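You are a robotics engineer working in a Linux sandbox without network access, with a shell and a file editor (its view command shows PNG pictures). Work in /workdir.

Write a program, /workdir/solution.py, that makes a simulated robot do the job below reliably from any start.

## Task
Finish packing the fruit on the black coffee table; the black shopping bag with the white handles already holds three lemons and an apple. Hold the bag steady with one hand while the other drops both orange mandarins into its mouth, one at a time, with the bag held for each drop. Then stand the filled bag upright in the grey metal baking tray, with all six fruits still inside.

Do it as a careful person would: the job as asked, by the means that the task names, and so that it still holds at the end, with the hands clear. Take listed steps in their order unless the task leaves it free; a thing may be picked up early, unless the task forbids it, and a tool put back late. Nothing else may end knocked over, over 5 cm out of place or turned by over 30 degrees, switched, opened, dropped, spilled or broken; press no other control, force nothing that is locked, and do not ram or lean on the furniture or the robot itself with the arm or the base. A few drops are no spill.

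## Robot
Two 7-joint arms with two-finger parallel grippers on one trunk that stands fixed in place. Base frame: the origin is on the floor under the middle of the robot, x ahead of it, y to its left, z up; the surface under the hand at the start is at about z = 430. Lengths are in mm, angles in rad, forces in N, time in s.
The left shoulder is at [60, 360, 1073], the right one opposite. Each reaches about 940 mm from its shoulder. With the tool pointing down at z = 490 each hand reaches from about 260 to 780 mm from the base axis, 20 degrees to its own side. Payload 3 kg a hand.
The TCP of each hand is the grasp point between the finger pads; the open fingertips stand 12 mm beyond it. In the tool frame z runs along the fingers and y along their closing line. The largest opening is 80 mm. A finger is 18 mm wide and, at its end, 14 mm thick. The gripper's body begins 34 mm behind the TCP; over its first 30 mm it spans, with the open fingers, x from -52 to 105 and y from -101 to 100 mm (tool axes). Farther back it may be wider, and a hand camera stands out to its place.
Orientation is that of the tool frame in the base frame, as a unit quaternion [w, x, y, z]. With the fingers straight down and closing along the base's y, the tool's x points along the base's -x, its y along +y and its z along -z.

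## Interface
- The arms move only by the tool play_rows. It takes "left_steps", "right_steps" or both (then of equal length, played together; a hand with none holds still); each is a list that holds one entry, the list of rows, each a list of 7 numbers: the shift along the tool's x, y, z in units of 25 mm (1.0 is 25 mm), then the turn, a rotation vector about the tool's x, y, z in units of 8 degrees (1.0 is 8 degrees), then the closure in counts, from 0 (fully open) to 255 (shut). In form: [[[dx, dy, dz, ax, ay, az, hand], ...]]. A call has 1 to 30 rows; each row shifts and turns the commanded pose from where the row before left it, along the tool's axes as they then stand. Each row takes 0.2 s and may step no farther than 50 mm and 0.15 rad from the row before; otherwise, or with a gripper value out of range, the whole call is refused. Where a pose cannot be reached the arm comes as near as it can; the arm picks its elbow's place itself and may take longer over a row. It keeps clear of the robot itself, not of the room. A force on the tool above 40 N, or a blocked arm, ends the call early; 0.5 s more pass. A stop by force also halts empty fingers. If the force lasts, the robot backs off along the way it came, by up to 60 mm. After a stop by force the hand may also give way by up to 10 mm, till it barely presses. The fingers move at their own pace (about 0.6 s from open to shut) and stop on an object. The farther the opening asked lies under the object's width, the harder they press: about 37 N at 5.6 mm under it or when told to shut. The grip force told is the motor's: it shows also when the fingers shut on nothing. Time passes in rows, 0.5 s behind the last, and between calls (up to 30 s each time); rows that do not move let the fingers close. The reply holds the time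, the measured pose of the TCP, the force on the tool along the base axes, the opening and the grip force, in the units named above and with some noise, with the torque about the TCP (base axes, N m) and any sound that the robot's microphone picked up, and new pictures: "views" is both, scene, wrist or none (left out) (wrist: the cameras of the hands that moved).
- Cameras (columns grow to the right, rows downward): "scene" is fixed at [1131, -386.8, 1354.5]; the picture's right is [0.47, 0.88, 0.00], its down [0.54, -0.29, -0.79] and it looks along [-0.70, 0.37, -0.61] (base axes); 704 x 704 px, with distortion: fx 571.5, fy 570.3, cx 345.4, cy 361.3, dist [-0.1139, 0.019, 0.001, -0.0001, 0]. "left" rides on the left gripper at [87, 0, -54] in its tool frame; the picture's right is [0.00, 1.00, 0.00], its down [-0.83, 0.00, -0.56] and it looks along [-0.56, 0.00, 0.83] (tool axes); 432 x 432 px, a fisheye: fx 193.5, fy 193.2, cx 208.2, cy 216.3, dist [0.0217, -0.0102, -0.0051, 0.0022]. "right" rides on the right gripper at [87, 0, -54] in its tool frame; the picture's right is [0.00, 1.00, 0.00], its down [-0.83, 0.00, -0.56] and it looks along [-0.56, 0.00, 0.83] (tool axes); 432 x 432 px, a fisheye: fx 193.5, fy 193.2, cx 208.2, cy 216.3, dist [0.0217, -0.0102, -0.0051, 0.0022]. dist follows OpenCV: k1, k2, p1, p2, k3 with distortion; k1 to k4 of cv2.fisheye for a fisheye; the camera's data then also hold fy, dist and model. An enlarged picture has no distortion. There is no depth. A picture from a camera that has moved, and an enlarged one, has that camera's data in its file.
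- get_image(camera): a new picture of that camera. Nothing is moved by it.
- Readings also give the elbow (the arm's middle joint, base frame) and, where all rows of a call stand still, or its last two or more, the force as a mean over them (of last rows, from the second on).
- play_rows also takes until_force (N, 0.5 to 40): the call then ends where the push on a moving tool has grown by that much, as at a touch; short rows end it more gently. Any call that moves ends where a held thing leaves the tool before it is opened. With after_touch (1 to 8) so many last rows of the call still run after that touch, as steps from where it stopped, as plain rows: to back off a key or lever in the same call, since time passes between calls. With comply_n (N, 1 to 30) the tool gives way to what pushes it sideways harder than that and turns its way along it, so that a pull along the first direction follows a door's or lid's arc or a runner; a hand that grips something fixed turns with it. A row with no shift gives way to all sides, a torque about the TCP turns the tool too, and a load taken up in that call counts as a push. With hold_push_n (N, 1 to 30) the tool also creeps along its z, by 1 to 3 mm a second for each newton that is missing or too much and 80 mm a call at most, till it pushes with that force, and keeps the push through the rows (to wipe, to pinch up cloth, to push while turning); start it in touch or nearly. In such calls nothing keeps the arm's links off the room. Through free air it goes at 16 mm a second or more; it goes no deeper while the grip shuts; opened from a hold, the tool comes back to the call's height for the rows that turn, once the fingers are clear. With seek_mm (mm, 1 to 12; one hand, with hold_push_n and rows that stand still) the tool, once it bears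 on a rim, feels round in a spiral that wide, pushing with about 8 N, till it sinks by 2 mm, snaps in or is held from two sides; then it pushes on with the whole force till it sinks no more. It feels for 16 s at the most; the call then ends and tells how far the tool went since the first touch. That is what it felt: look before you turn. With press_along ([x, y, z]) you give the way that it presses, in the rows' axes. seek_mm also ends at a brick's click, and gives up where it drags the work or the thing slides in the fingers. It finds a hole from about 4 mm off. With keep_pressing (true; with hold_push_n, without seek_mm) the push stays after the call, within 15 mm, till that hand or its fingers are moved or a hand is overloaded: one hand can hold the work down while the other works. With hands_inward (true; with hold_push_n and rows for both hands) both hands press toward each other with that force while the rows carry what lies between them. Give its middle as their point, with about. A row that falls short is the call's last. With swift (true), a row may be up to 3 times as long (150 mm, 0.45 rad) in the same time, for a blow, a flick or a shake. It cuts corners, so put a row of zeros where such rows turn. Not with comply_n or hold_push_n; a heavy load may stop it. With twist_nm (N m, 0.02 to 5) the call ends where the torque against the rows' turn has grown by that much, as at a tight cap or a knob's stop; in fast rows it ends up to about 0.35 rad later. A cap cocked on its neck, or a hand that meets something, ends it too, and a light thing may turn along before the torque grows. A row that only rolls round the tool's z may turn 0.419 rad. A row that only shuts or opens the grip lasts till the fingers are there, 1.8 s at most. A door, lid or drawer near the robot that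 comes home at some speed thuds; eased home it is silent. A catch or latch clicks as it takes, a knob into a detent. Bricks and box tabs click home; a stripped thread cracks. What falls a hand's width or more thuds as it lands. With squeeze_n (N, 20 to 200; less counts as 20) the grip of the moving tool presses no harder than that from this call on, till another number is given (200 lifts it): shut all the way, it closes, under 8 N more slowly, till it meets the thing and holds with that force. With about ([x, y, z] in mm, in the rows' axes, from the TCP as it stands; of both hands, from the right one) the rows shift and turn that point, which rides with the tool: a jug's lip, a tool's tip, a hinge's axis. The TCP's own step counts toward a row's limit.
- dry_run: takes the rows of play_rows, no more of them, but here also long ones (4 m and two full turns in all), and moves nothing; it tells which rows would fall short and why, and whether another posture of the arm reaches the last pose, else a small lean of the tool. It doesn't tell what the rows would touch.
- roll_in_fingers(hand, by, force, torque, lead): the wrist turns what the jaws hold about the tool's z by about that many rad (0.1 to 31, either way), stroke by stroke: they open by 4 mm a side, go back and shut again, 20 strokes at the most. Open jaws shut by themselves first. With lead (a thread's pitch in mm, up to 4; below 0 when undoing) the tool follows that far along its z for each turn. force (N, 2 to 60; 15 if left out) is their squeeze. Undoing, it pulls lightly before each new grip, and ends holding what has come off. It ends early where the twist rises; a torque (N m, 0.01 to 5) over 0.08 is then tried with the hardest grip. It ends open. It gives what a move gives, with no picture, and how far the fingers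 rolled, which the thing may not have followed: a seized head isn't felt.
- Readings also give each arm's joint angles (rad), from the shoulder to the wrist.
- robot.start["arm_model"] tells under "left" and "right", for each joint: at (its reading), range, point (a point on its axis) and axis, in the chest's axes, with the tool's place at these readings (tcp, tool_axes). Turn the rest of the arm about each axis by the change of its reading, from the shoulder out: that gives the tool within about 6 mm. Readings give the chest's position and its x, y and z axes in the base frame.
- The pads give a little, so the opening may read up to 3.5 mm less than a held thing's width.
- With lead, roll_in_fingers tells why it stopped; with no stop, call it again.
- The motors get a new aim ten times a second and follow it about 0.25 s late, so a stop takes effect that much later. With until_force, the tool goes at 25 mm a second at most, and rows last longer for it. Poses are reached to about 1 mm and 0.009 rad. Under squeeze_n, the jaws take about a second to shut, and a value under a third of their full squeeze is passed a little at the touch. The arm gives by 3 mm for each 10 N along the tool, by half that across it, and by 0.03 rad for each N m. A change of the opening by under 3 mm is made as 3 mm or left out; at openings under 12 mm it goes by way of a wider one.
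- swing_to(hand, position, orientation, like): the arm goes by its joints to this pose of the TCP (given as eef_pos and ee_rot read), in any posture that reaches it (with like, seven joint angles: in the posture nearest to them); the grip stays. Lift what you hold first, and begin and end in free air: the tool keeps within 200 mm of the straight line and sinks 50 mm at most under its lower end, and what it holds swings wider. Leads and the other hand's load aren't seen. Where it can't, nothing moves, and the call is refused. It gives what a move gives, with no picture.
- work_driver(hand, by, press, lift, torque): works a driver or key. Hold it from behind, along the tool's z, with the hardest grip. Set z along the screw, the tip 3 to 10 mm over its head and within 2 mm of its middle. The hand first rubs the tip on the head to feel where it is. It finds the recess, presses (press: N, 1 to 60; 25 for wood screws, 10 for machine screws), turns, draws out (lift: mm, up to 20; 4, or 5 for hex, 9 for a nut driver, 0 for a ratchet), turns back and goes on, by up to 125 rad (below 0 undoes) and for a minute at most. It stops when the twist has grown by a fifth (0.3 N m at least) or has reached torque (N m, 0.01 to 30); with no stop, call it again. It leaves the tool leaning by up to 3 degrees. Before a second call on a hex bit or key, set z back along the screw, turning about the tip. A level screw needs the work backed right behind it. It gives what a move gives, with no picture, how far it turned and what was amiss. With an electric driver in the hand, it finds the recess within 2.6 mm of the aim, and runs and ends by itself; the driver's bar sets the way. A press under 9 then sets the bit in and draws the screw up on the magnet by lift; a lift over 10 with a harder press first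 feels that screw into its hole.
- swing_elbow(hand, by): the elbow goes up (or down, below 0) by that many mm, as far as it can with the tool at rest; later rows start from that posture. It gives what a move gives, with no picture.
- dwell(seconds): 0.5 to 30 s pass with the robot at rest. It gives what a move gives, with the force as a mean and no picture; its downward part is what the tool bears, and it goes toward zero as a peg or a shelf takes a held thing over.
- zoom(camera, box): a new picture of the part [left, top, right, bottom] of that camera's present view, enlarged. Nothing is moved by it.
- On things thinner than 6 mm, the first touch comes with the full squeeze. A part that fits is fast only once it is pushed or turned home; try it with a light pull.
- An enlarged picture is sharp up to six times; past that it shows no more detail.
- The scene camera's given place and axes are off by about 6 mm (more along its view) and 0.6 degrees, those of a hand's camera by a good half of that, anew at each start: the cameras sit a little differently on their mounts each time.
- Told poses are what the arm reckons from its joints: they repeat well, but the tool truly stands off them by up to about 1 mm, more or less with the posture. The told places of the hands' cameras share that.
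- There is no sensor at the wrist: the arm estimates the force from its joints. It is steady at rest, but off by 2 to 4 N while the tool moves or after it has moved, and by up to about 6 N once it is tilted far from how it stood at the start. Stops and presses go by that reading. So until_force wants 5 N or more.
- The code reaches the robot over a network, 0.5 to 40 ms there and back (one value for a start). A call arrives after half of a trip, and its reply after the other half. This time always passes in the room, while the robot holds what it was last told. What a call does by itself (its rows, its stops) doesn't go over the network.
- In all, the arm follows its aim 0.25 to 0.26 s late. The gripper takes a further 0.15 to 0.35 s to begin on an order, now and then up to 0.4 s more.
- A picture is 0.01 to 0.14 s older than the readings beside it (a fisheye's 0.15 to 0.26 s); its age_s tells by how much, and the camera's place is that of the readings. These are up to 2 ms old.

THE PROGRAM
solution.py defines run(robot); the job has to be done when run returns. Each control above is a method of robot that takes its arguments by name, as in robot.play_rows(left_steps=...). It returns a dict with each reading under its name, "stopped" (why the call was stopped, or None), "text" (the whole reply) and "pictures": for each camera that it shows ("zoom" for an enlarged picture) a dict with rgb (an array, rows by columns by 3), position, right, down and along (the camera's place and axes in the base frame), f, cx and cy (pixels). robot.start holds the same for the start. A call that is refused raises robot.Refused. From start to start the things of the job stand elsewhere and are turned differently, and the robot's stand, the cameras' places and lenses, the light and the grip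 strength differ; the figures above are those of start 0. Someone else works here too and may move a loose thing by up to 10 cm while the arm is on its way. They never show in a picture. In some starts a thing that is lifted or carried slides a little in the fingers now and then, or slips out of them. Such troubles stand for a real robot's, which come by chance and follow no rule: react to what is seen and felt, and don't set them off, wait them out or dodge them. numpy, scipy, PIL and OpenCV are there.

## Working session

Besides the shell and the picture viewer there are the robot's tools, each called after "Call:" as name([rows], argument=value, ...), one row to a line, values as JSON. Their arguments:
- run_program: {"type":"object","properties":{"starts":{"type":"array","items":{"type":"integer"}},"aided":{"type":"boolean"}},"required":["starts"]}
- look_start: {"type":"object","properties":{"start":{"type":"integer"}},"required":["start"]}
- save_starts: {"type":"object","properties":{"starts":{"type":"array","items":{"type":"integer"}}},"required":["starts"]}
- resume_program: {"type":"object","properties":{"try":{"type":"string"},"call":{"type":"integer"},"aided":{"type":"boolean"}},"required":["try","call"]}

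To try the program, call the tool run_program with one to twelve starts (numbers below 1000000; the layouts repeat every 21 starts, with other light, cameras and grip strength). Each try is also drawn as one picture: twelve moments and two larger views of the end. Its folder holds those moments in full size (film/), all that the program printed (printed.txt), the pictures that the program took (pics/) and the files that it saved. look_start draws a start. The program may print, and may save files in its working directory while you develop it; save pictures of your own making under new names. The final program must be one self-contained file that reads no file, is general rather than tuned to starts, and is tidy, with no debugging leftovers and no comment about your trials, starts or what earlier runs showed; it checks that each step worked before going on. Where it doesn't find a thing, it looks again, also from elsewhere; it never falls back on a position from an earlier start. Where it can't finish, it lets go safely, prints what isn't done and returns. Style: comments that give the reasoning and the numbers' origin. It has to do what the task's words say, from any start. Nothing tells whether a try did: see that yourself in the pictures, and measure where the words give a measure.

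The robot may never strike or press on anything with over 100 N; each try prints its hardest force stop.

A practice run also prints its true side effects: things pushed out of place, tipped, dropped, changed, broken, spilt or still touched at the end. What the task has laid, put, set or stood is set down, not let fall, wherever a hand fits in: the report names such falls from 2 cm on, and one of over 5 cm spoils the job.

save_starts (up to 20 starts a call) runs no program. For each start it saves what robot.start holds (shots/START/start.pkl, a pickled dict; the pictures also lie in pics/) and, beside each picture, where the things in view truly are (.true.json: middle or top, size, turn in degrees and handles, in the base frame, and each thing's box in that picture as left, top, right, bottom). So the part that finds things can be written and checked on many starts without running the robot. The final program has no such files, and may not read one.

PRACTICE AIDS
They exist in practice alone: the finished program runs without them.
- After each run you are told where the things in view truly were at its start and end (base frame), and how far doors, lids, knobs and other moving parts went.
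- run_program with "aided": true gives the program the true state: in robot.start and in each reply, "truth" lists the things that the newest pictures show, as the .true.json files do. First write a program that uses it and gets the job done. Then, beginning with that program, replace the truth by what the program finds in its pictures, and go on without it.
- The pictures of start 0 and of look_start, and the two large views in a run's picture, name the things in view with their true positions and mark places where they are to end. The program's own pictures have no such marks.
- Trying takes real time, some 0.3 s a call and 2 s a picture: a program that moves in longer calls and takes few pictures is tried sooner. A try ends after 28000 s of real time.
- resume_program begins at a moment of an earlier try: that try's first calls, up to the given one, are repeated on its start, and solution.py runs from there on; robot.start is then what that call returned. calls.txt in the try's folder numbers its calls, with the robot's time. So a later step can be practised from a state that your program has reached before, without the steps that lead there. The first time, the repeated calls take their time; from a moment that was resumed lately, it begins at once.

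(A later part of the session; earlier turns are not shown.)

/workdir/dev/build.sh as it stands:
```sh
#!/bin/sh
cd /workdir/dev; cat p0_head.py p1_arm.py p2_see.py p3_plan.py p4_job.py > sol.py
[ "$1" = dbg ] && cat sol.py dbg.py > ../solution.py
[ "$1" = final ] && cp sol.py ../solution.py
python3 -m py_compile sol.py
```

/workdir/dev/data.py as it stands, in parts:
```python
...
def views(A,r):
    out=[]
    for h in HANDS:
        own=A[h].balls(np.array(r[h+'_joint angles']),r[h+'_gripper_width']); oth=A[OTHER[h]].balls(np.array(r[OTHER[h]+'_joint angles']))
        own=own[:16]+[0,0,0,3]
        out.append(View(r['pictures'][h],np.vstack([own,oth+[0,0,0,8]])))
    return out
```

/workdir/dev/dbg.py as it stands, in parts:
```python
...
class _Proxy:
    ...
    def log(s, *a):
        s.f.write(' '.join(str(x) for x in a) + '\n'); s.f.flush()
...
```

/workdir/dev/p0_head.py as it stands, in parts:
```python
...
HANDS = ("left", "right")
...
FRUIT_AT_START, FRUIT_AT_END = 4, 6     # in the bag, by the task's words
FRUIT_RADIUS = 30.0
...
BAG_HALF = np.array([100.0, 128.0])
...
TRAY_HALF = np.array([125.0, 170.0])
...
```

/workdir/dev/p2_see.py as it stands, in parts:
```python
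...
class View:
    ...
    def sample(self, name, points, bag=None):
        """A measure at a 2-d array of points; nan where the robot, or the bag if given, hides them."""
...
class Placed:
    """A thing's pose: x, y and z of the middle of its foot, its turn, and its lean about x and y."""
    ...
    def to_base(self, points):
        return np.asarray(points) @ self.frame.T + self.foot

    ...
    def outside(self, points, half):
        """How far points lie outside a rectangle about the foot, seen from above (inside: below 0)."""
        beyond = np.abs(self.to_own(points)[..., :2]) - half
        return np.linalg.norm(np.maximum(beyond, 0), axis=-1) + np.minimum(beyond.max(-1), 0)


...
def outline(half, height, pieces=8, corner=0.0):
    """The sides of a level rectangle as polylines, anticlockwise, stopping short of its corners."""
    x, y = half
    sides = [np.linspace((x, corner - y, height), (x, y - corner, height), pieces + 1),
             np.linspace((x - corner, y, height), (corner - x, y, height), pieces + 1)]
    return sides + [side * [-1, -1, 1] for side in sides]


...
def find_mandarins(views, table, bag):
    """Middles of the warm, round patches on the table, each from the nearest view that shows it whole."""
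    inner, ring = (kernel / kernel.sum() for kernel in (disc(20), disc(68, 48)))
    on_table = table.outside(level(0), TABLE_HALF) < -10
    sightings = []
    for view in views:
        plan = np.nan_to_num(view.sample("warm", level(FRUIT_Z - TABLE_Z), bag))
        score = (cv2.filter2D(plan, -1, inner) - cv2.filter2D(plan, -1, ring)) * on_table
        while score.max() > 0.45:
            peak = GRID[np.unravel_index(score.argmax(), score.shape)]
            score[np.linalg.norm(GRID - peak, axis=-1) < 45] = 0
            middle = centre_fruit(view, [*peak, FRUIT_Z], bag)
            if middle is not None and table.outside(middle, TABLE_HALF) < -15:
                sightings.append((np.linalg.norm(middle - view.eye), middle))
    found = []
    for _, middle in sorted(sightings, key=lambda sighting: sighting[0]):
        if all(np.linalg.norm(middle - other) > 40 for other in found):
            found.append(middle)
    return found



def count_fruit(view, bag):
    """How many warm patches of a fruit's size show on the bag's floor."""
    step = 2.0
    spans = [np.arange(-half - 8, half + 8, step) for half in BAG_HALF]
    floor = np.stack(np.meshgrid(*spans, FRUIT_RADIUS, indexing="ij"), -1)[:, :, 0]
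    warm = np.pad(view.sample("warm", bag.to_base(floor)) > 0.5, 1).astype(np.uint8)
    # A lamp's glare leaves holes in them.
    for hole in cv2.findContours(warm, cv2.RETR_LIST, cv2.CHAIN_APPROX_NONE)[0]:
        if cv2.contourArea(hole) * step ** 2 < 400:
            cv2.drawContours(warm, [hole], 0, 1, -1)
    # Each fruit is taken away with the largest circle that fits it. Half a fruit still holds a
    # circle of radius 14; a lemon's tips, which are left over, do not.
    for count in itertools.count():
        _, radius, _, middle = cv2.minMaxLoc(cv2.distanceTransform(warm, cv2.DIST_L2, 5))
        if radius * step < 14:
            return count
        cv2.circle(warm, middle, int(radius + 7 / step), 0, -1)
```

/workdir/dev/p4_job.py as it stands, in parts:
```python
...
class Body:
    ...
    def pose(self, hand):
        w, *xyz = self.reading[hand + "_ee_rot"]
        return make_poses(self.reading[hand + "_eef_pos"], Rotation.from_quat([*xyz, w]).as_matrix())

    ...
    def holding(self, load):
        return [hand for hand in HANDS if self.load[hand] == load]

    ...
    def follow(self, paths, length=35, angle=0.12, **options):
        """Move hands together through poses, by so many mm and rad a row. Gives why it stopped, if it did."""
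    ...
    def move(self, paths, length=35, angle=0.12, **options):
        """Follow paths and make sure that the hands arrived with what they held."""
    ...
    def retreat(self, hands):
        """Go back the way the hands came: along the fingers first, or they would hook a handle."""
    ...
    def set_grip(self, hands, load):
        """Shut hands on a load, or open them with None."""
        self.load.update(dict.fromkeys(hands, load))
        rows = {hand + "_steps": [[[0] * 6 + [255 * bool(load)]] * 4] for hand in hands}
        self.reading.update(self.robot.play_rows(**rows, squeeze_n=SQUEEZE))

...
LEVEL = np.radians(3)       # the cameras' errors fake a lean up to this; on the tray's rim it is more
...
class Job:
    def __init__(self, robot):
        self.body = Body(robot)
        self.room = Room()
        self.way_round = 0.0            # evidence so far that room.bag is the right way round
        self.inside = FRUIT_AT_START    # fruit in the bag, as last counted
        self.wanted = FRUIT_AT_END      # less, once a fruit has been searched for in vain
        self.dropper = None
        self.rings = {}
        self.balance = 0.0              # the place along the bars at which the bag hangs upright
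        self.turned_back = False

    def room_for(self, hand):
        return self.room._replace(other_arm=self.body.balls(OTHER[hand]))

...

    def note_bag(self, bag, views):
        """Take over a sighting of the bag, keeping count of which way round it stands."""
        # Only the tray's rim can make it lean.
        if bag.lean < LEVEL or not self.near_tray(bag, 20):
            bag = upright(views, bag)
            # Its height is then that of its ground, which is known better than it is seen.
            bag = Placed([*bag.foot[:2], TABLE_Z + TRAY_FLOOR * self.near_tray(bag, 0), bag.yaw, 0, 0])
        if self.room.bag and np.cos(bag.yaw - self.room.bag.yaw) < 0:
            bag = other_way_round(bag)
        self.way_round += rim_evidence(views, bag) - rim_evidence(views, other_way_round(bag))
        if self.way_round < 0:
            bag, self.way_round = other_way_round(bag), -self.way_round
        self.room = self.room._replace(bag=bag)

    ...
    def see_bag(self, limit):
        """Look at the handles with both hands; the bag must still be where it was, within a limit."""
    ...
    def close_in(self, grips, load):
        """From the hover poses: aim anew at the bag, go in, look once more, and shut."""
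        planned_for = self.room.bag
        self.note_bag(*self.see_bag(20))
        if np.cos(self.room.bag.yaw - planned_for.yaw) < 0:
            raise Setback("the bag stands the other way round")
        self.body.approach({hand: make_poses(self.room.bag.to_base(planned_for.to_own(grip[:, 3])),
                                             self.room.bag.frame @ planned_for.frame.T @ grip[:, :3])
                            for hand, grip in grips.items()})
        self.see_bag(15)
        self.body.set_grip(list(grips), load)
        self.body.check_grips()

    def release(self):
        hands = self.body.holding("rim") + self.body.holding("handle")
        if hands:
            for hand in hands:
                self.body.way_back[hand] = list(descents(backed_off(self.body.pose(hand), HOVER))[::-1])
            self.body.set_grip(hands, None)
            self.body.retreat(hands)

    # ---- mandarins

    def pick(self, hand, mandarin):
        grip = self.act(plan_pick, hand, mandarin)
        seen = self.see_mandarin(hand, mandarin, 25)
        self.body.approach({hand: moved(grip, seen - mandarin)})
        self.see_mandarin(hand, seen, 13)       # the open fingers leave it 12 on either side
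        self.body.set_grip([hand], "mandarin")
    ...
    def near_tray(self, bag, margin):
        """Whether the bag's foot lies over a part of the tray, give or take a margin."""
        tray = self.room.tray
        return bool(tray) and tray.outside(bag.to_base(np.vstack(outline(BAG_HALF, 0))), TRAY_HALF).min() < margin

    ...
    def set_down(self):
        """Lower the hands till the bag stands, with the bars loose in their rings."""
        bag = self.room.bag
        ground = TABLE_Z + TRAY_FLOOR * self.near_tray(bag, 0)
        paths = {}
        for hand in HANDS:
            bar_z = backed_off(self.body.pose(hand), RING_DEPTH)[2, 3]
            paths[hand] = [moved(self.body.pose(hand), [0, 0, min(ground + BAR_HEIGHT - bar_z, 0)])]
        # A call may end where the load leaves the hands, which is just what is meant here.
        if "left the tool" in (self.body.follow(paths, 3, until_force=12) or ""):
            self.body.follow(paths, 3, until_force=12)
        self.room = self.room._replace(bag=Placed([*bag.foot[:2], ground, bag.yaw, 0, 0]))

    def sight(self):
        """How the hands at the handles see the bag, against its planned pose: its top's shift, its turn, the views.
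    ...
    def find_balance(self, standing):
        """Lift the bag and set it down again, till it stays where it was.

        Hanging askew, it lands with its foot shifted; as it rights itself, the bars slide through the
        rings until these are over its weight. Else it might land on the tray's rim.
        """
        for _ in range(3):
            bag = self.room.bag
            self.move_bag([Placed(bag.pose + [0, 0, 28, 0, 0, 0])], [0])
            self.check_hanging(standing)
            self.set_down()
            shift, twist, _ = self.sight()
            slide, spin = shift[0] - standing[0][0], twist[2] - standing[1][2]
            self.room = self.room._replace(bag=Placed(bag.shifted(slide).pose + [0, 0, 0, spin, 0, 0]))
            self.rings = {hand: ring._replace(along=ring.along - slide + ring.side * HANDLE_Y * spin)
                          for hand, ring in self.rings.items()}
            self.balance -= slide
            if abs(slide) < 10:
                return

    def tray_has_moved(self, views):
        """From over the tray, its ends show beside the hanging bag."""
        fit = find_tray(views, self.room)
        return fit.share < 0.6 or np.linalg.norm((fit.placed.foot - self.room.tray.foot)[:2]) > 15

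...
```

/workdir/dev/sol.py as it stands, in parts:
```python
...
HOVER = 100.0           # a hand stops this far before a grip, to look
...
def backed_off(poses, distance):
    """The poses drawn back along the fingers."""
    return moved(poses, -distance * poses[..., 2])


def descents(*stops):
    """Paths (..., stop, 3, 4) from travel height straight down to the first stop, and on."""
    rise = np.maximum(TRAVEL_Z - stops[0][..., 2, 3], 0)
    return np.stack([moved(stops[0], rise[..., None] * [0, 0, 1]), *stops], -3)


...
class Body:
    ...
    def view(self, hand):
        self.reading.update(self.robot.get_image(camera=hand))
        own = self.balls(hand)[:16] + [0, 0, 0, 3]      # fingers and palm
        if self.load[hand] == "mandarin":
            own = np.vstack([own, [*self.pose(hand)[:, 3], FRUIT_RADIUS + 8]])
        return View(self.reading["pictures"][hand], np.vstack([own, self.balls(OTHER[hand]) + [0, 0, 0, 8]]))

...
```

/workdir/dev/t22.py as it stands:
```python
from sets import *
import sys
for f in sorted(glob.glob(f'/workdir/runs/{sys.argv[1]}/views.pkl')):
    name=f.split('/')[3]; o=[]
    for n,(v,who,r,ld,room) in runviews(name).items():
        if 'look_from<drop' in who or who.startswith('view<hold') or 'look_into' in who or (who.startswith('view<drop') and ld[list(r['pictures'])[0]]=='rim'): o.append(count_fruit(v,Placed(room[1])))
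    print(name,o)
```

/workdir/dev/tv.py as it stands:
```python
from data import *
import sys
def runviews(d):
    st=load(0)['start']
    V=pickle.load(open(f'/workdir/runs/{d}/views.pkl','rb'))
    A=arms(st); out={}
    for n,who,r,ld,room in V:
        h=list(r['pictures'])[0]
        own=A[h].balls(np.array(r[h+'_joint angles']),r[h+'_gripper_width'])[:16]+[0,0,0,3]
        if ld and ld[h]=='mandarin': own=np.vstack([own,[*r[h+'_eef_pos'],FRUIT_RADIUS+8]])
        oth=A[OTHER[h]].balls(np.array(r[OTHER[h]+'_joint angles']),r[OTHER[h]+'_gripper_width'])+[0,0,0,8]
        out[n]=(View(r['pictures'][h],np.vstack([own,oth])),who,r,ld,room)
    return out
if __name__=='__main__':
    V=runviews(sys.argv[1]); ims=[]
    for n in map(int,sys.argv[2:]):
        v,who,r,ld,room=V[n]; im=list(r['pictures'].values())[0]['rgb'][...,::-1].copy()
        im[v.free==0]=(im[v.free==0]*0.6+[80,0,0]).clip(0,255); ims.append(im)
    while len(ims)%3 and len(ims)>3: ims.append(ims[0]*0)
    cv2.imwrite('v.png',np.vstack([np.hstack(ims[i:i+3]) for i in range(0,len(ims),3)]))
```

View /workdir/dev/v.png

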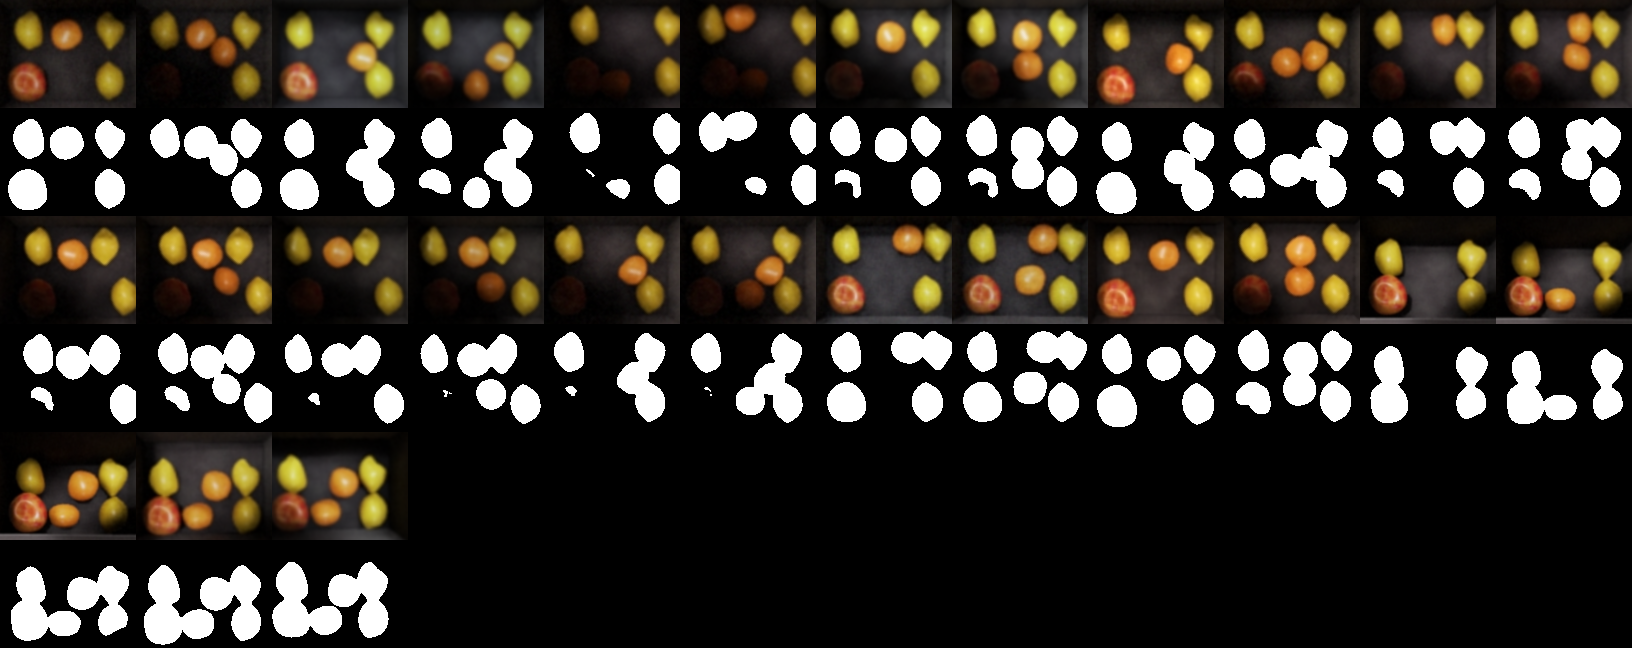

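```bash
cd /workdir/dev; cat > t25.py <<'EOF'
from sets import *
import sys
def cnt(view,bag,th):
    step = 2.0
    spans = [np.arange(-half - 8, half + 8, step) for half in BAG_HALF]
    floor = np.stack(np.meshgrid(*spans, FRUIT_RADIUS, indexing="ij"), -1)[:, :, 0]
    warm = np.pad(view.sample("warm", bag.to_base(floor)) > th, 1).astype(np.uint8)
    for hole in cv2.findContours(warm, cv2.RETR_LIST, cv2.CHAIN_APPROX_NONE)[0]:
        if cv2.contourArea(hole) * step ** 2 < 400:
            cv2.drawContours(warm, [hole], 0, 1, -1)
    R=[]
    for count in range(8):
        _, radius, _, middle = cv2.minMaxLoc(cv2.distanceTransform(warm, cv2.DIST_L2, 5))
        R.append(int(radius*step))
        cv2.circle(warm, middle, int(radius + 7 / step), 0, -1)
    return R
A=[]
for f in sorted(glob.glob(f'/workdir/runs/{sys.argv[1]}/views.pkl')):
    name=f.split('/')[3]; k=0
    for n,(v,who,r,ld,room) in runviews(name).items():
        if 'look_from<drop' in who or who.startswith('view<hold') or 'look_into' in who or (who.startswith('view<drop') and ld[list(r['pictures'])[0]]=='rim'):
            true=4 if who.startswith('view<hold') else 6 if 'look_into' in who else min(5+k,6)
            if not who.startswith('view<hold'): k+=1
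            A.append((v,Placed(room[1]),true))
for th in (0.5,0.6,0.7,0.8,0.9,0.98):
    R=[cnt(v,b,th) for v,b,t in A]
    print(th,'smallest true',sorted(r[t-1] for r,(v,b,t) in zip(R,A))[:5],'largest false',sorted(r[t] for r,(v,b,t) in zip(R,A))[-5:])
EOF
python3 t25.py '01*'
```

```text
0.5 smallest true [17, 21, 21, 22, 23] largest false [10, 12, 12, 12, 16]
0.6 smallest true [16, 21, 21, 22, 23] largest false [10, 11, 11, 12, 12]
0.7 smallest true [15, 21, 21, 21, 23] largest false [8, 8, 8, 9, 9]
0.8 smallest true [13, 18, 21, 22, 23] largest false [8, 8, 8, 8, 10]
0.9 smallest true [11, 13, 14, 15, 17] largest false [9, 10, 10, 11, 12]
0.98 smallest true [10, 12, 13, 13, 14] largest false [9, 10, 11, 12, 13]
```

```bash
cd /workdir/dev; cp p2_see.py old/p2_ctx4.py; cp p4_job.py old/p4_ctx4.py; python3 - <<'EOF'
import re
s=open('p2_see.py').read()
s=s.replace('''    return found



def count_fruit''','''    return found


def count_fruit''')
s=s.replace('''    warm = np.pad(view.sample("warm", bag.to_base(floor)) > 0.5, 1).astype(np.uint8)
    # A lamp's glare leaves holes in them.
''','''    # The black walls catch a faint glow from the fruit, so the colour has to be a strong one.
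    warm = np.pad(view.sample("warm", bag.to_base(floor)) > 0.7, 1).astype(np.uint8)
    # A lamp's glare leaves holes in the patches.
''')
s=s.replace('''    # Each fruit is taken away with the largest circle that fits it. Half a fruit still holds a
    # circle of radius 14; a lemon's tips, which are left over, do not.
    for count in itertools.count():
        _, radius, _, middle = cv2.minMaxLoc(cv2.distanceTransform(warm, cv2.DIST_L2, 5))
        if radius * step < 14:
            return count
        cv2.circle(warm, middle, int(radius + 7 / step), 0, -1)
''','''    # Each fruit is taken away with the largest circle that fits it. Half a mandarin still holds a
    # circle of radius 12; a lemon's tips, which are left over, do not.
    for count in range(FRUIT_AT_END):
        _, radius, _, middle = cv2.minMaxLoc(cv2.distanceTransform(warm, cv2.DIST_L2, 5))
        if radius * step < 12:
            return count
        cv2.circle(warm, middle, int(radius + 7 / step), 0, -1)
    return FRUIT_AT_END
''')
open('p2_see.py','w').write(s)
s=open('p4_job.py').read()
s=s.replace('''        self.turned_back = False

''','''        self.turned_back = False
        self.left_upright = False       # whether the bag was seen upright as the hands last let go of it

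''')
s=s.replace('''    def note_bag(self, bag, views):
        """Take over a sighting of the bag, keeping count of which way round it stands."""
        # Only the tray's rim can make it lean.
        if bag.lean < LEVEL or not self.near_tray(bag, 20):
''','''    def note_bag(self, bag, views, at_handles=False):
        """Take over a sighting of the bag, keeping count of which way round it stands."""
        # Only the tray's rim can make it lean, and only two hands near the handles see a lean truly.
        if bag.lean < LEVEL or not (at_handles and self.near_tray(bag, 20)):
''')
s=s.replace('''        self.note_bag(*self.see_bag(20))
''','''        self.note_bag(*self.see_bag(20), at_handles=load == "handle")
''')
s=s.replace('''    def release(self):
        hands = self.body.holding("rim") + self.body.holding("handle")
        if hands:
            for hand in hands:
                self.body.way_back[hand] = list(descents(backed_off(self.body.pose(hand), HOVER))[::-1])
            self.body.set_grip(hands, None)
            self.body.retreat(hands)
''','''    def release(self):
        """Let go of the standing bag. Hands that leave the handles stop to see whether it leans."""
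        hands = self.body.holding("rim") + self.body.holding("handle")
        if not hands:
            return
        hovers = {hand: backed_off(self.body.pose(hand), HOVER) for hand in hands}
        self.body.way_back.update({hand: list(descents(hovers[hand])[::-1]) for hand in hands})
        self.body.set_grip(hands, None)
        if len(hands) == 2:
            self.left_upright = False
            self.body.move({hand: [hovers[hand]] for hand in hands}, 25)
            self.note_bag(*self.see_bag(60), at_handles=True)
            self.left_upright = self.room.bag.lean < LEVEL
        self.body.retreat(hands)
''')
s=s.replace('''        self.set_down()
        self.sight()
        self.body.set_grip(HANDS, None)
        self.body.follow({hand: [backed_off(self.body.pose(hand), HOVER)] for hand in HANDS}, 25)
        self.sight()
        self.body.way_back = {hand: [descents(self.body.pose(hand))[0]] for hand in HANDS}
        self.body.retreat(HANDS)
''','''        self.set_down()
        self.release()
''')
s=s.replace('''        bag = self.room.bag
        corners = bag.to_base(np.vstack(outline(BAG_HALF, 0, 1)))
        return bag.lean < LEVEL and self.room.tray.outside(corners, TRAY_HALF).max() < 0
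''','''        corners = self.room.bag.to_base(np.vstack(outline(BAG_HALF, 0, 1)))
        return self.left_upright and self.room.tray.outside(corners, TRAY_HALF).max() < 0
''')
s=s.replace("return fit.share < 0.6 or np.linalg.norm","return fit.share < 0.8 or np.linalg.norm")
open('p4_job.py','w').write(s)
EOF
./build.sh dbg; python3 t22.py '01*'; cat > lg.sh <<'EOF'
#!/bin/sh
sed -E 's/ m\[[^]]*\]//g; s/ q\[[^]]*\]//g' /workdir/runs/$1/log.txt | grep -v centre_fruit | cut -c1-175
EOF
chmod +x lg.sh
```

```text
010_start0 []
011_start0 []
012_start0 [5, 6]
013_start1 [5, 6]
013_start10 [5, 6]
013_start2 [5, 6]
013_start3 [5, 6]
013_start4 [5, 6]
013_start5 [5, 6]
013_start6 [5, 6]
013_start7 [5, 6]
013_start8 [5, 6]
013_start9 [5, 6]
015_start2 [4, 5, 6, 6, 6]
```

Call:
run_program(starts=[34,38,39,19,28,29], aided=true)

```text
start 34: the program ran to its end; ended at 22 s after 26 calls; force stops 0; side effects: none; picture: runs/016_start34/film.png
truly, at the start (base frame, mm): shopping bag middle [333.0, 230.0, 619.0], turned 0.0 degrees; mandarin middle [544.0, -25.0, 454.0], turned 64.0 degrees; mandarin middle [370.0, 36.0, 454.0], turned 0.0 degrees; baking sheet middle [457.0, -258.0, 439.0], turned 9.0 degrees
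truly, at the end (base frame, mm): shopping bag middle [333.0, 230.0, 619.0], turned 0.0 degrees; mandarin middle [544.0, -25.0, 454.0], turned 64.0 degrees; mandarin middle [370.0, 36.0, 454.0], turned 0.0 degrees; baking sheet middle [457.0, -258.0, 439.0], turned 9.0 degrees
Setback: one hand cannot hold the bag while the other reaches its mouth
Setback: one hand cannot hold the bag while the other reaches its mouth
Setback: one hand cannot hold the bag while the other reaches its mouth
Setback: one hand cannot hold the bag while the other reaches its mouth
Setback: one hand cannot hold the bag while the other reaches its mouth
Setback: one hand cannot hold the bag while the other reaches its mouth
Setback: one hand cannot hold the bag while the other reaches its mouth
Setback: one hand cannot hold the bag while the other reaches its mouth
Setback: one hand cannot hold the bag while the other reaches its mouth
Setback: one hand cannot hold the bag while the other reaches its mouth
Setback: one hand cannot hold the bag while the other reaches its mouth
Setback: one hand cannot hold the bag while the other reaches its mouth
Not done: the bag has not been seen to stand upright in the tray.
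Not done: only 4 of the 6 fruits show in the bag.

start 38: the program ran to its end; ended at 235 s after 141 calls; force stops 0; side effects: none; picture: runs/016_start38/film.png
truly, at the start (base frame, mm): shopping bag middle [395.0, 180.0, 619.0], turned 0.0 degrees; mandarin middle [588.0, 19.0, 454.0], turned -173.0 degrees; mandarin middle [353.0, -29.0, 454.0], turned -109.0 degrees; baking sheet middle [529.0, -365.0, 439.0], turned 15.0 degrees
truly, at the end (base frame, mm): shopping bag middle [529.0, -370.0, 623.0], turned 106.0 degrees; mandarin middle [517.0, -400.0, 466.0], turned -97.0 degrees; mandarin middle [611.0, -358.0, 520.0], turned 49.0 degrees; baking sheet middle [529.0, -365.0, 439.0], turned 15.0 degrees
Setback: the right arm has no free way
Setback: the mandarin does not show in the bag
Not done: only 5 of the 6 fruits show in the bag.

start 39: the program ran to its end; ended at 215 s after 118 calls; force stops 0; side effects: none; picture: runs/016_start39/film.png
truly, at the start (base frame, mm): shopping bag middle [356.0, 230.0, 619.0], turned 0.0 degrees; mandarin middle [484.0, 36.0, 454.0], turned -155.0 degrees; mandarin middle [301.0, 41.0, 454.0], turned 51.0 degrees; baking sheet middle [505.0, -318.0, 439.0], turned 12.0 degrees
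truly, at the end (base frame, mm): shopping bag middle [509.0, -325.0, 623.0], turned 102.0 degrees; mandarin middle [462.0, -283.0, 466.0], turned -3.0 degrees; mandarin middle [520.0, -288.0, 463.0], turned -54.0 degrees; baking sheet middle [505.0, -318.0, 439.0], turned 12.0 degrees
Setback: stopped in row 10 (left hand): the force on the tool changed by as much as was asked; the commanded pose now lies on the row's line, as far along as the tool got
Done: the bag stands in the tray with all its fruit.

start 19: the program ran to its end; ended at 183 s after 117 calls; force stops 0; side effects: none; picture: runs/016_start19/film.png
truly, at the start (base frame, mm): shopping bag middle [399.0, 180.0, 619.0], turned 0.0 degrees; mandarin middle [546.0, 15.0, 454.0], turned -96.0 degrees; mandarin middle [359.0, -29.0, 454.0], turned 54.0 degrees; baking sheet middle [565.0, -360.0, 439.0], turned 54.0 degrees
truly, at the end (base frame, mm): shopping bag middle [570.0, -357.0, 623.0], turned -36.0 degrees; mandarin middle [564.0, -333.0, 462.0], turned 156.0 degrees; mandarin middle [572.0, -394.0, 467.0], turned 147.0 degrees; baking sheet middle [565.0, -360.0, 439.0], turned 54.0 degrees
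Setback: row 1 steps farther than a row can; nothing moved
Done: the bag stands in the tray with all its fruit.

start 28: the program ran to its end; ended at 212 s after 123 calls; force stops 0; side effects: none; picture: runs/016_start28/film.png
truly, at the start (base frame, mm): shopping bag middle [440.0, 314.0, 619.0], turned 0.0 degrees; mandarin middle [598.0, 227.0, 454.0], turned -176.0 degrees; mandarin middle [385.0, 116.0, 454.0], turned -153.0 degrees; baking sheet middle [578.0, -284.0, 439.0], turned -82.0 degrees
truly, at the end (base frame, mm): shopping bag middle [571.0, -279.0, 623.0], turned 7.0 degrees; mandarin middle [545.0, -282.0, 466.0], turned -105.0 degrees; mandarin middle [635.0, -249.0, 465.0], turned -177.0 degrees; baking sheet middle [578.0, -284.0, 439.0], turned -82.0 degrees
Done: the bag stands in the tray with all its fruit.

start 29: the program ran to its end; ended at 230 s after 135 calls; force stops 0; side effects: none; picture: runs/016_start29/film.png
truly, at the start (base frame, mm): shopping bag middle [691.0, -280.0, 619.0], turned -180.0 degrees; mandarin middle [522.0, -185.0, 454.0], turned 141.0 degrees; mandarin middle [605.0, -89.0, 454.0], turned 91.0 degrees; baking sheet middle [587.0, 251.0, 439.0], turned -83.0 degrees
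truly, at the end (base frame, mm): shopping bag middle [586.0, 256.0, 623.0], turned -177.0 degrees; mandarin middle [647.0, 263.0, 462.0], turned 141.0 degrees; mandarin middle [561.0, 239.0, 462.0], turned 127.0 degrees; baking sheet middle [587.0, 251.0, 439.0], turned -84.0 degrees
Done: the bag stands in the tray with all its fruit.
```

```bash
cd /workdir/dev; ./lg.sh 016_start34 | head -20; echo; ./lg.sh 016_start38 | sed -n 1,125p
```

```text
1 t2 swing enter<park<looks<survey<advance  | l [565, 289, 1008] w80.0 F[0, -2, 1] dq0.03 dp0.6 
2 t3 swing enter<park<looks<survey<advance  | r [566, -290, 1009] w80.0 F[-2, 2, 2] dq0.01 dp0.7 
3 t3 get_i view<looks<survey<advance  left s[333, 230, 619, 0, 0] b[457, -258, 439, 9, 0] 
4 t3 get_i view<looks<survey<advance  right s[333, 230, 619, 0, 0] b[457, -258, 439, 9, 0] 
     find_bag ([329.5, 229.9, 429.8, -0.4, 0.6], 0.96, 24)
     upright [334.3, 229.5, 429.2, -1.2, 0.0]
     find_tray ([455.0, -261.8, 431.3, -81.4, 0.0], 1.0, 40)
     find_mandarins [[543.0, -26.0], [369.0, 32.0]]
     plan_hold None
     plan_hold (5.0, [98.0, 40.0, 289.0])
     plan_drop None
SETBACK one hand cannot hold the bag while the other reaches its mouth
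5 t3 get_i view<looks<survey<advance  left s[333, 230, 619, 0, 0] b[457, -258, 439, 9, 0] 
6 t3 get_i view<looks<survey<advance  right s[333, 230, 619, 0, 0] b[457, -258, 439, 9, 0] 
     find_bag ([334.5, 228.7, 429.2, -1.4, 0.2], 0.96, 24)
     upright [335.3, 229.6, 429.4, -1.4, 0.0]
     find_tray ([458.6, -260.4, 431.1, -81.3, 0.0], 1.0, 40)
     find_mandarins [[546.0, -23.0], [372.0, 34.0]]
     plan_hold None
     plan_hold (5.0, [98.0, 40.0, 289.0])

1 t2 swing enter<park<looks<survey<advance  | l [566, 290, 1008] w80.1 F[1, 1, -1] dq0.04 dp0.5 
2 t3 swing enter<park<looks<survey<advance  | r [565, -290, 1009] w80.1 F[0, 0, 2] dq0.03 dp1.0 
3 t3 get_i view<looks<survey<advance  left s[395, 180, 619, 0, 0] b[529, -365, 439, 15, 0] 
4 t3 get_i view<looks<survey<advance  right s[395, 180, 619, 0, 0] b[529, -365, 439, 15, 0] 
     find_bag ([393.9, 184.4, 433.4, -0.7, 0.7], 1.0, 24)
     upright [395.5, 180.5, 432.1, -0.6, 0.0]
     find_tray ([526.9, -365.0, 431.1, -74.5, 0.0], 1.0, 40)
     find_mandarins [[586.0, 13.0], [350.0, -30.0]]
     plan_hold (10.9, [-98.0, 30.0, 289.0])
     plan_drop (3.0, [38.0, -25.0, 391.0])
     plan_hold (4.9, [98.0, 40.0, 289.0])
     plan_drop (5.6, [-38.0, -50.0, 361.0])
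     plan_pick (2.1, [193.0, -166.0, 27.0])
     plan_pick (1.2, [-43.0, -211.0, 27.0])
     plan_hold (10.9, [-98.0, 30.0, 289.0])
     plan_drop (3.0, [38.0, -25.0, 391.0])
     plan_hold (4.9, [98.0, 40.0, 289.0])
     plan_drop (5.6, [-38.0, -50.0, 361.0])
5 t9 swing enter<hold<pack<advance  | l [494, 251, 930] w80.1 F[1, 1, -1] dq0.06 dp0.4 
6 t10 play_ enter<hold<pack<advance  | l [494, 251, 814] w80.1 F[0, 2, -2] 
7 t10 get_i view<see_bag<close_in<hold<pack<advance  left s[395, 180, 619, 0, 0] b[529, -365, 439, 15, 0] 
8 t10 get_i view<see_bag<close_in<hold<pack<advance  right s[395, 180, 619, 0, 0] b[529, -365, 439, 15, 0] 
     find_bag ([389.1, 187.4, 435.3, -0.2, 2.1], 1.0, 19)
     upright [395.9, 171.5, 442.1, -1.0, 0.0]
9 t12 play_ approach<close_in<hold<pack<advance  | l [495, 231, 785] w80.1 F[1, 0, -2] 
10 t15 play_ approach<close_in<hold<pack<advance  | l [495, 209, 719] w80.1 F[-1, 2, -3] 
11 t15 get_i view<see_bag<close_in<hold<pack<advance  left s[395, 180, 619, 0, 0] b[529, -365, 439, 15, 0] 
12 t15 get_i view<see_bag<close_in<hold<pack<advance  right s[395, 180, 619, 0, 0] b[529, -365, 439, 15, 0] 
     find_bag ([392.0, 174.7, 429.8, 1.1, 0.3], 1.0, 15)
13 t20 play_ set_grip<close_in<hold<pack<advance  | l [495, 209, 719] w3.1 F[-1, 3, -2] 
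14 t20 get_i view<hold<pack<advance  left s[397, 181, 619, -1, 0] b[529, -365, 439, 15, 0] 
     count_fruit 4
     plan_pick (2.2, [193.0, -155.0, 27.0])
15 t23 swing enter<act<pick<pack<advance  | r [603, -38, 930] w80.1 F[0, 0, 0] dq0.00 dp0.4 
16 t26 play_ enter<act<pick<pack<advance  | r [601, -37, 542] w80.1 F[0, 2, 2] 
17 t26 get_i view<see_mandarin<pick<pack<advance  right s[397, 181, 619, -1, 0] b[529, -365, 439, 15, 0] 
18 t27 play_ approach<pick<pack<advance  | r [603, -15, 517] w80.1 F[-1, 1, 2] 
19 t30 play_ approach<pick<pack<advance  | r [591, 20, 457] w80.1 F[0, 2, 1] 
20 t30 get_i view<see_mandarin<pick<pack<advance  right s[397, 181, 619, -1, 0] b[529, -365, 439, 15, 0] 
21 t33 play_ set_grip<pick<pack<advance  | r [591, 19, 457] w54.6 F[1, 2, 1] 
22 t38 play_ retreat<pick<pack<advance  | r [605, -30, 931] w54.6 F[0, 2, -1] 
     plan_drop None
SETBACK the right arm has no free way
23 t40 swing enter<park<looks<survey<advance  | r [565, -290, 1008] w54.6 F[0, 2, 1] dq0.01 dp0.4 
24 t40 get_i view<looks<survey<advance  right s[397, 181, 619, -1, 0] b[529, -365, 439, 15, 0] 
     find_tray ([524.7, -366.5, 430.4, -74.3, 0.0], 0.96, 27)
     find_mandarins [[349.0, -31.0]]
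     plan_pick (1.4, [-44.0, -203.0, 27.0])
     plan_drop (5.6, [-38.0, -50.0, 361.0])
25 t44 swing enter<act<drop<pack<advance  | r [331, 98, 930] w53.5 F[-3, 2, 1] dq0.11 dp0.4 
26 t45 play_ enter<act<drop<pack<advance  | r [331, 97, 884] w53.5 F[-1, 2, 0] 
27 t46 play_ approach<drop<pack<advance  | r [338, 105, 856] w53.5 F[-1, 2, 3] 
28 t50 play_ approach<drop<pack<advance  | r [357, 122, 791] w53.5 F[0, 1, 2] 
29 t52 play_ set_grip<drop<pack<advance  | r [357, 122, 791] w80.1 F[1, 2, 1] heard: thud 
30 t54 play_ retreat<drop<pack<advance  | r [330, 97, 929] w80.1 F[0, 3, 0] 
31 t54 get_i view<drop<pack<advance  left s[397, 181, 619, -1, 0] b[529, -365, 439, 15, 0] 
     count_fruit 5
     plan_pick (1.7, [-44.0, -203.0, 27.0])
32 t59 swing enter<act<pick<pack<advance  | r [369, -66, 930] w80.1 F[0, 1, 1] dq0.06 dp0.4 
33 t62 play_ enter<act<pick<pack<advance  | r [369, -66, 548] w80.1 F[-1, 1, 3] 
34 t62 get_i view<see_mandarin<pick<pack<advance  right s[397, 181, 619, -1, 0] b[529, -365, 439, 15, 0] 
35 t63 play_ approach<pick<pack<advance  | r [367, -54, 522] w80.1 F[0, 2, 2] 
36 t66 play_ approach<pick<pack<advance  | r [354, -30, 457] w80.1 F[-1, 2, 1] 
37 t66 get_i view<see_mandarin<pick<pack<advance  right s[397, 181, 619, -1, 0] b[529, -365, 439, 15, 0] 
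38 t69 play_ set_grip<pick<pack<advance  | r [354, -29, 457] w55.3 F[1, 1, 1] 
39 t74 play_ retreat<pick<pack<advance  | r [371, -64, 930] w55.3 F[-1, 0, 0] 
     plan_drop (4.9, [-38.0, -50.0, 361.0])
40 t80 swing enter<act<drop<pack<advance  | r [331, 98, 930] w54.6 F[1, 2, 1] dq0.06 dp0.4 
41 t81 play_ enter<act<drop<pack<advance  | r [331, 98, 884] w54.6 F[-1, 1, 2] 
42 t82 play_ approach<drop<pack<advance  | r [338, 104, 856] w54.6 F[0, 3, 1] 
43 t85 play_ approach<drop<pack<advance  | r [358, 123, 791] w54.6 F[-1, 1, 1] 
44 t87 play_ set_grip<drop<pack<advance  | r [358, 123, 791] w79.4 F[-1, 2, 2] heard: thud 
45 t89 play_ retreat<drop<pack<advance  | r [330, 97, 930] w79.4 F[0, 2, 2] 
46 t89 get_i view<drop<pack<advance  left s[396, 181, 619, -1, 0] b[529, -365, 439, 15, 0] 
     count_fruit 5
SETBACK the mandarin does not show in the bag
47 t92 swing enter<park<looks<survey<advance  | r [565, -290, 1008] w79.4 F[-1, 1, 0] dq0.03 dp0.3 
48 t92 get_i view<looks<survey<advance  right s[396, 181, 619, -1, 0] b[529, -365, 439, 15, 0] 
     find_tray ([526.5, -364.5, 430.9, -74.6, 0.0], 1.0, 40)
     find_mandarins []
49 t94 swing enter<look_from<looks<survey<advance  | r [652, -31, 930] w79.4 F[-1, 2, 0] dq0.02 dp0.6 
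50 t95 play_ enter<look_from<looks<survey<advance  | r [652, -32, 908] w79.4 F[0, 1, 0] 
51 t95 get_i view<look_from<looks<survey<advance  right s[396, 181, 619, -1, 0] b[529, -365, 439, 15, 0] 
52 t96 play_ retreat<look_from<looks<survey<advance  | r [652, -32, 929] w79.4 F[-2, 1, 0] 
53 t98 swing enter<park<looks<survey<advance  | r [565, -290, 1008] w79.4 F[-1, -1, 0] dq0.01 dp0.3 
     find_tray ([527.3, -364.4, 430.1, -74.7, 0.0], 0.97, 40)
     find_mandarins []
54 t100 swing enter<look_from<looks<survey<advance  | r [412, -32, 930] w79.4 F[-1, 1, 0] dq0.03 dp0.3 
55 t101 play_ enter<look_from<looks<survey<advance  | r [411, -31, 908] w79.4 F[0, 2, -1] 
56 t101 get_i view<look_from<looks<survey<advance  right s[396, 181, 619, -1, 0] b[529, -365, 439, 15, 0] 
57 t102 play_ retreat<look_from<looks<survey<advance  | r [412, -32, 930] w79.4 F[-2, 1, 0] 
58 t104 swing enter<park<looks<survey<advance  | r [565, -291, 1008] w79.4 F[-2, 1, 1] dq0.01 dp0.8 
     find_tray ([528.1, -362.9, 429.2, -75.1, 0.0], 0.9, 40)
     find_mandarins []
59 t107 swing enter<look_from<looks<survey<advance  | r [650, 156, 930] w79.4 F[0, 2, 1] dq0.01 dp0.4 
60 t108 play_ enter<look_from<looks<survey<advance  | r [650, 157, 908] w79.4 F[1, 0, 1] 
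61 t108 get_i view<look_from<looks<survey<advance  right s[396, 181, 619, -1, 0] b[529, -365, 439, 15, 0] 
62 t109 play_ retreat<look_from<looks<survey<advance  | r [648, 156, 929] w79.4 F[-2, 2, 0] 
63 t112 swing enter<park<looks<survey<advance  | r [565, -290, 1008] w79.4 F[-1, 0, 1] dq0.01 dp0.4 
     find_tray ([525.1, -352.0, 429.9, -75.0, 0.0], 0.75, 40)
     find_mandarins []
64 t114 swing enter<look_from<looks<survey<advance  | r [732, -281, 930] w79.4 F[-1, 2, 1] dq0.00 dp0.7 
65 t115 play_ enter<look_from<looks<survey<advance  | r [732, -282, 908] w79.4 F[0, 2, 1] 
66 t115 get_i view<look_from<looks<survey<advance  right s[396, 181, 619, -1, 0] b[529, -365, 439, 15, 0] 
67 t116 play_ retreat<look_from<looks<survey<advance  | r [732, -282, 931] w79.4 F[0, 2, 0] 
68 t118 swing enter<park<looks<survey<advance  | r [565, -290, 1008] w79.4 F[0, 1, 0] dq0.02 dp0.3 
     find_tray ([531.7, -363.8, 430.1, -74.7, 0.0], 1.0, 40)
     find_mandarins []
     find_tray ([531.7, -363.8, 430.1, -74.7, 0.0], 1.0, 40)
     find_mandarins []
69 t122 swing enter<look_from<looks<survey<advance  | r [375, -451, 930] w79.4 F[0, 1, 1] dq0.03 dp0.7 
70 t122 play_ enter<look_from<looks<survey<advance  | r [376, -450, 908] w79.4 F[-3, 0, 2] 
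71 t122 get_i view<look_from<looks<survey<advance  right s[396, 181, 619, -1, 0] b[529, -365, 439, 15, 0] 
72 t123 play_ retreat<look_from<looks<survey<advance  | r [375, -450, 930] w79.4 F[1, 1, 1] 
73 t125 swing enter<park<looks<survey<advance  | r [566, -290, 1008] w79.4 F[-1, 0, 0] dq0.02 dp0.7 
     find_tray ([529.0, -364.5, 429.2, -74.7, 0.0], 1.0, 40)
     find_mandarins []
     find_tray ([529.0, -364.5, 429.2, -74.7, 0.0], 1.0, 40)
     find_mandarins []
74 t128 swing enter<look_from<looks<survey<advance  | r [665, -500, 930] w79.4 F[-2, 2, 2] dq0.02 dp0.3 
75 t129 play_ enter<look_from<looks<survey<advance  | r [666, -500, 908] w79.4 F[-2, 2, 1] 
76 t129 get_i view<look_from<looks<survey<advance  right s[396, 181, 619, -1, 0] b[529, -365, 439, 15, 0] 
77 t129 play_ retreat<look_from<looks<survey<advance  | r [665, -500, 930] w79.4 F[-2, 2, 1] 
78 t131 swing enter<park<looks<survey<advance  | r [565, -290, 1009] w79.4 F[-2, 0, 2] dq0.01 dp0.6 
     find_tray ([530.1, -365.3, 428.7, -74.8, 0.0], 1.0, 40)
```

View /workdir/runs/016_start38/film.png

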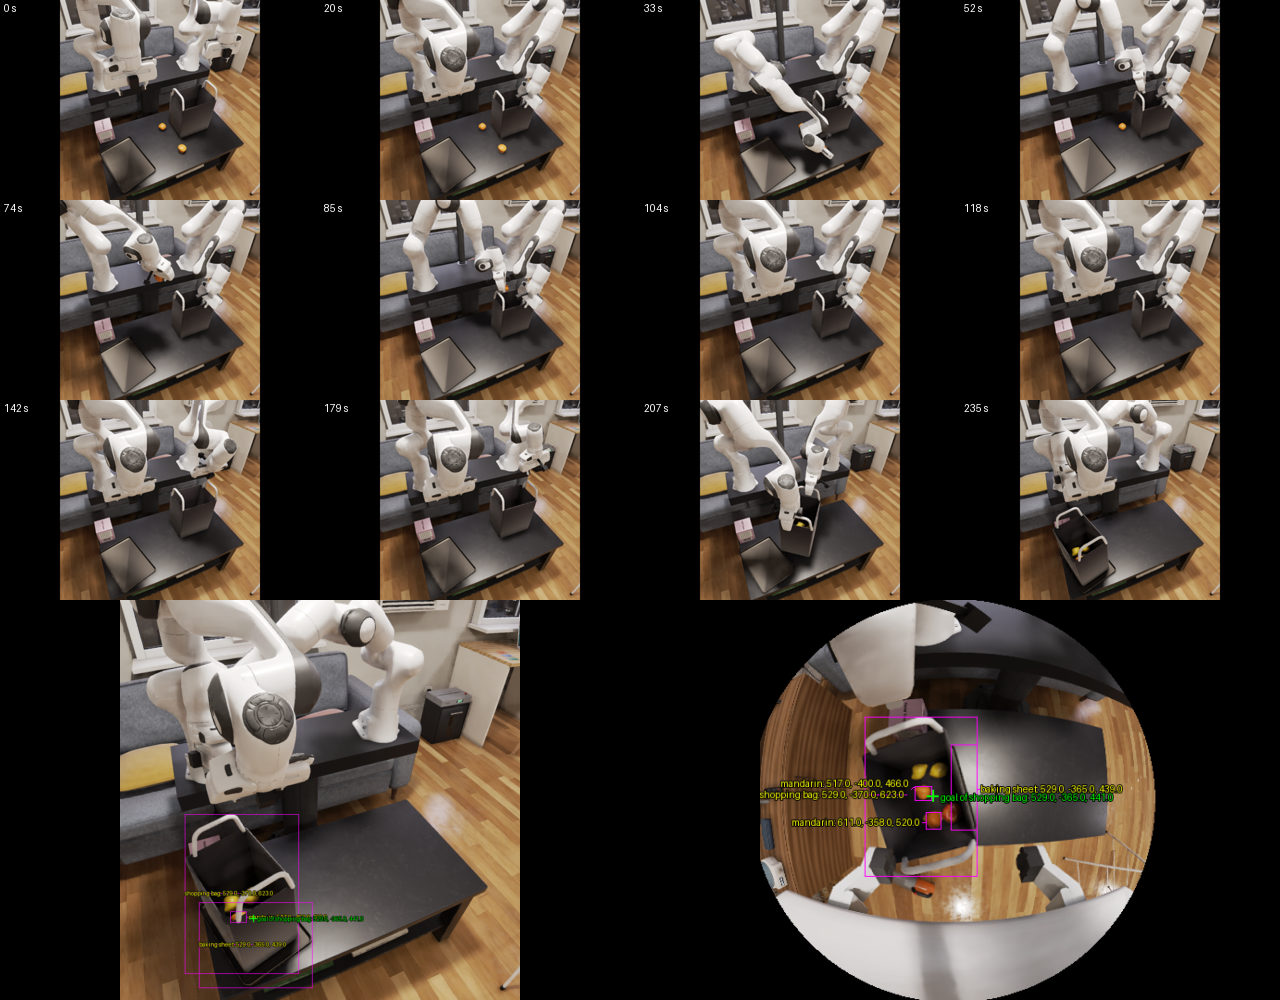

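```bash
cd /workdir/dev; for r in 016_start39 016_start19; do ./lg.sh $r | grep -B14 -A22 SETBACK; echo; done
```

```text
     plan_drop (5.1, [-38.0, -50.0, 361.0])
     plan_pick (1.0, [128.0, -201.0, 27.0])
     plan_pick (2.3, [-55.0, -201.0, 27.0])
     plan_hold None
     plan_hold (4.9, [98.0, 40.0, 289.0])
     plan_drop (5.1, [-38.0, -50.0, 361.0])
5 t10 swing enter<hold<pack<advance  | l [459, 298, 930] w80.0 F[2, -2, -2] dq0.05 dp0.8 
6 t12 play_ enter<hold<pack<advance  | l [458, 300, 813] w80.0 F[0, -2, 0] 
7 t12 get_i view<see_bag<close_in<hold<pack<advance  left s[356, 230, 619, 0, 0] b[505, -318, 439, 12, 0] 
8 t12 get_i view<see_bag<close_in<hold<pack<advance  right s[356, 230, 619, 0, 0] b[505, -318, 439, 12, 0] 
     find_bag ([347.1, 244.1, 434.3, 0.2, 3.5], 0.89, 19)
     upright [363.9, 251.4, 416.3, 5.4, 0.0]
9 t14 play_ approach<close_in<hold<pack<advance  | l [455, 321, 786] w80.0 F[1, -2, 0] 
10 t16 play_ approach<close_in<hold<pack<advance  | l [458, 311, 749] w80.0 F[0, -3, -3] STOP stopped in row 10 (left hand): the force on the tool changed by as much as was as
SETBACK stopped in row 10 (left hand): the force on the tool changed by as much as was asked; the commanded pose now lies on the row's line, as far along as the tool got
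11 t18 play_ retreat<recover<advance  | l [454, 331, 930] w80.0 F[0, -2, -1] 
12 t22 swing enter<park<looks<survey<advance  | l [565, 290, 1008] w80.0 F[0, -3, -1] dq0.04 dp0.4 
13 t22 get_i view<looks<survey<advance  left s[354, 229, 619, 1, 0] b[505, -318, 439, 12, 0] 
14 t22 get_i view<looks<survey<advance  right s[354, 229, 619, 1, 0] b[505, -318, 439, 12, 0] 
     find_bag ([357.2, 229.3, 436.0, -0.1, 0.1], 0.92, 24)
     upright [357.5, 228.7, 436.0, -0.2, 0.0]
     find_tray ([504.9, -324.3, 430.1, -78.0, 0.0], 1.0, 40)
     find_mandarins [[484.0, 26.0], [304.0, 32.0]]
     plan_hold None
     plan_hold (4.8, [98.0, 40.0, 289.0])
     plan_drop (4.9, [-38.0, -50.0, 361.0])
     plan_pick (1.0, [128.0, -202.0, 27.0])
     plan_pick (2.5, [-53.0, -197.0, 27.0])
     plan_hold None
     plan_hold (4.8, [98.0, 40.0, 289.0])
     plan_drop (4.9, [-38.0, -50.0, 361.0])
15 t28 swing enter<hold<pack<advance  | l [455, 300, 930] w80.0 F[1, -2, 0] dq0.04 dp0.5 
16 t30 play_ enter<hold<pack<advance  | l [456, 299, 814] w80.0 F[1, -1, -2] 
17 t30 get_i view<see_bag<close_in<hold<pack<advance  left s[354, 229, 619, 1, 0] b[505, -318, 439, 12, 0] 
18 t30 get_i view<see_bag<close_in<hold<pack<advance  right s[354, 229, 619, 1, 0] b[505, -318, 439, 12, 0] 
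     find_bag ([349.6, 243.1, 431.8, 0.9, 3.0], 0.68, 19)
     upright [367.5, 220.3, 439.6, 5.1, 0.0]
```

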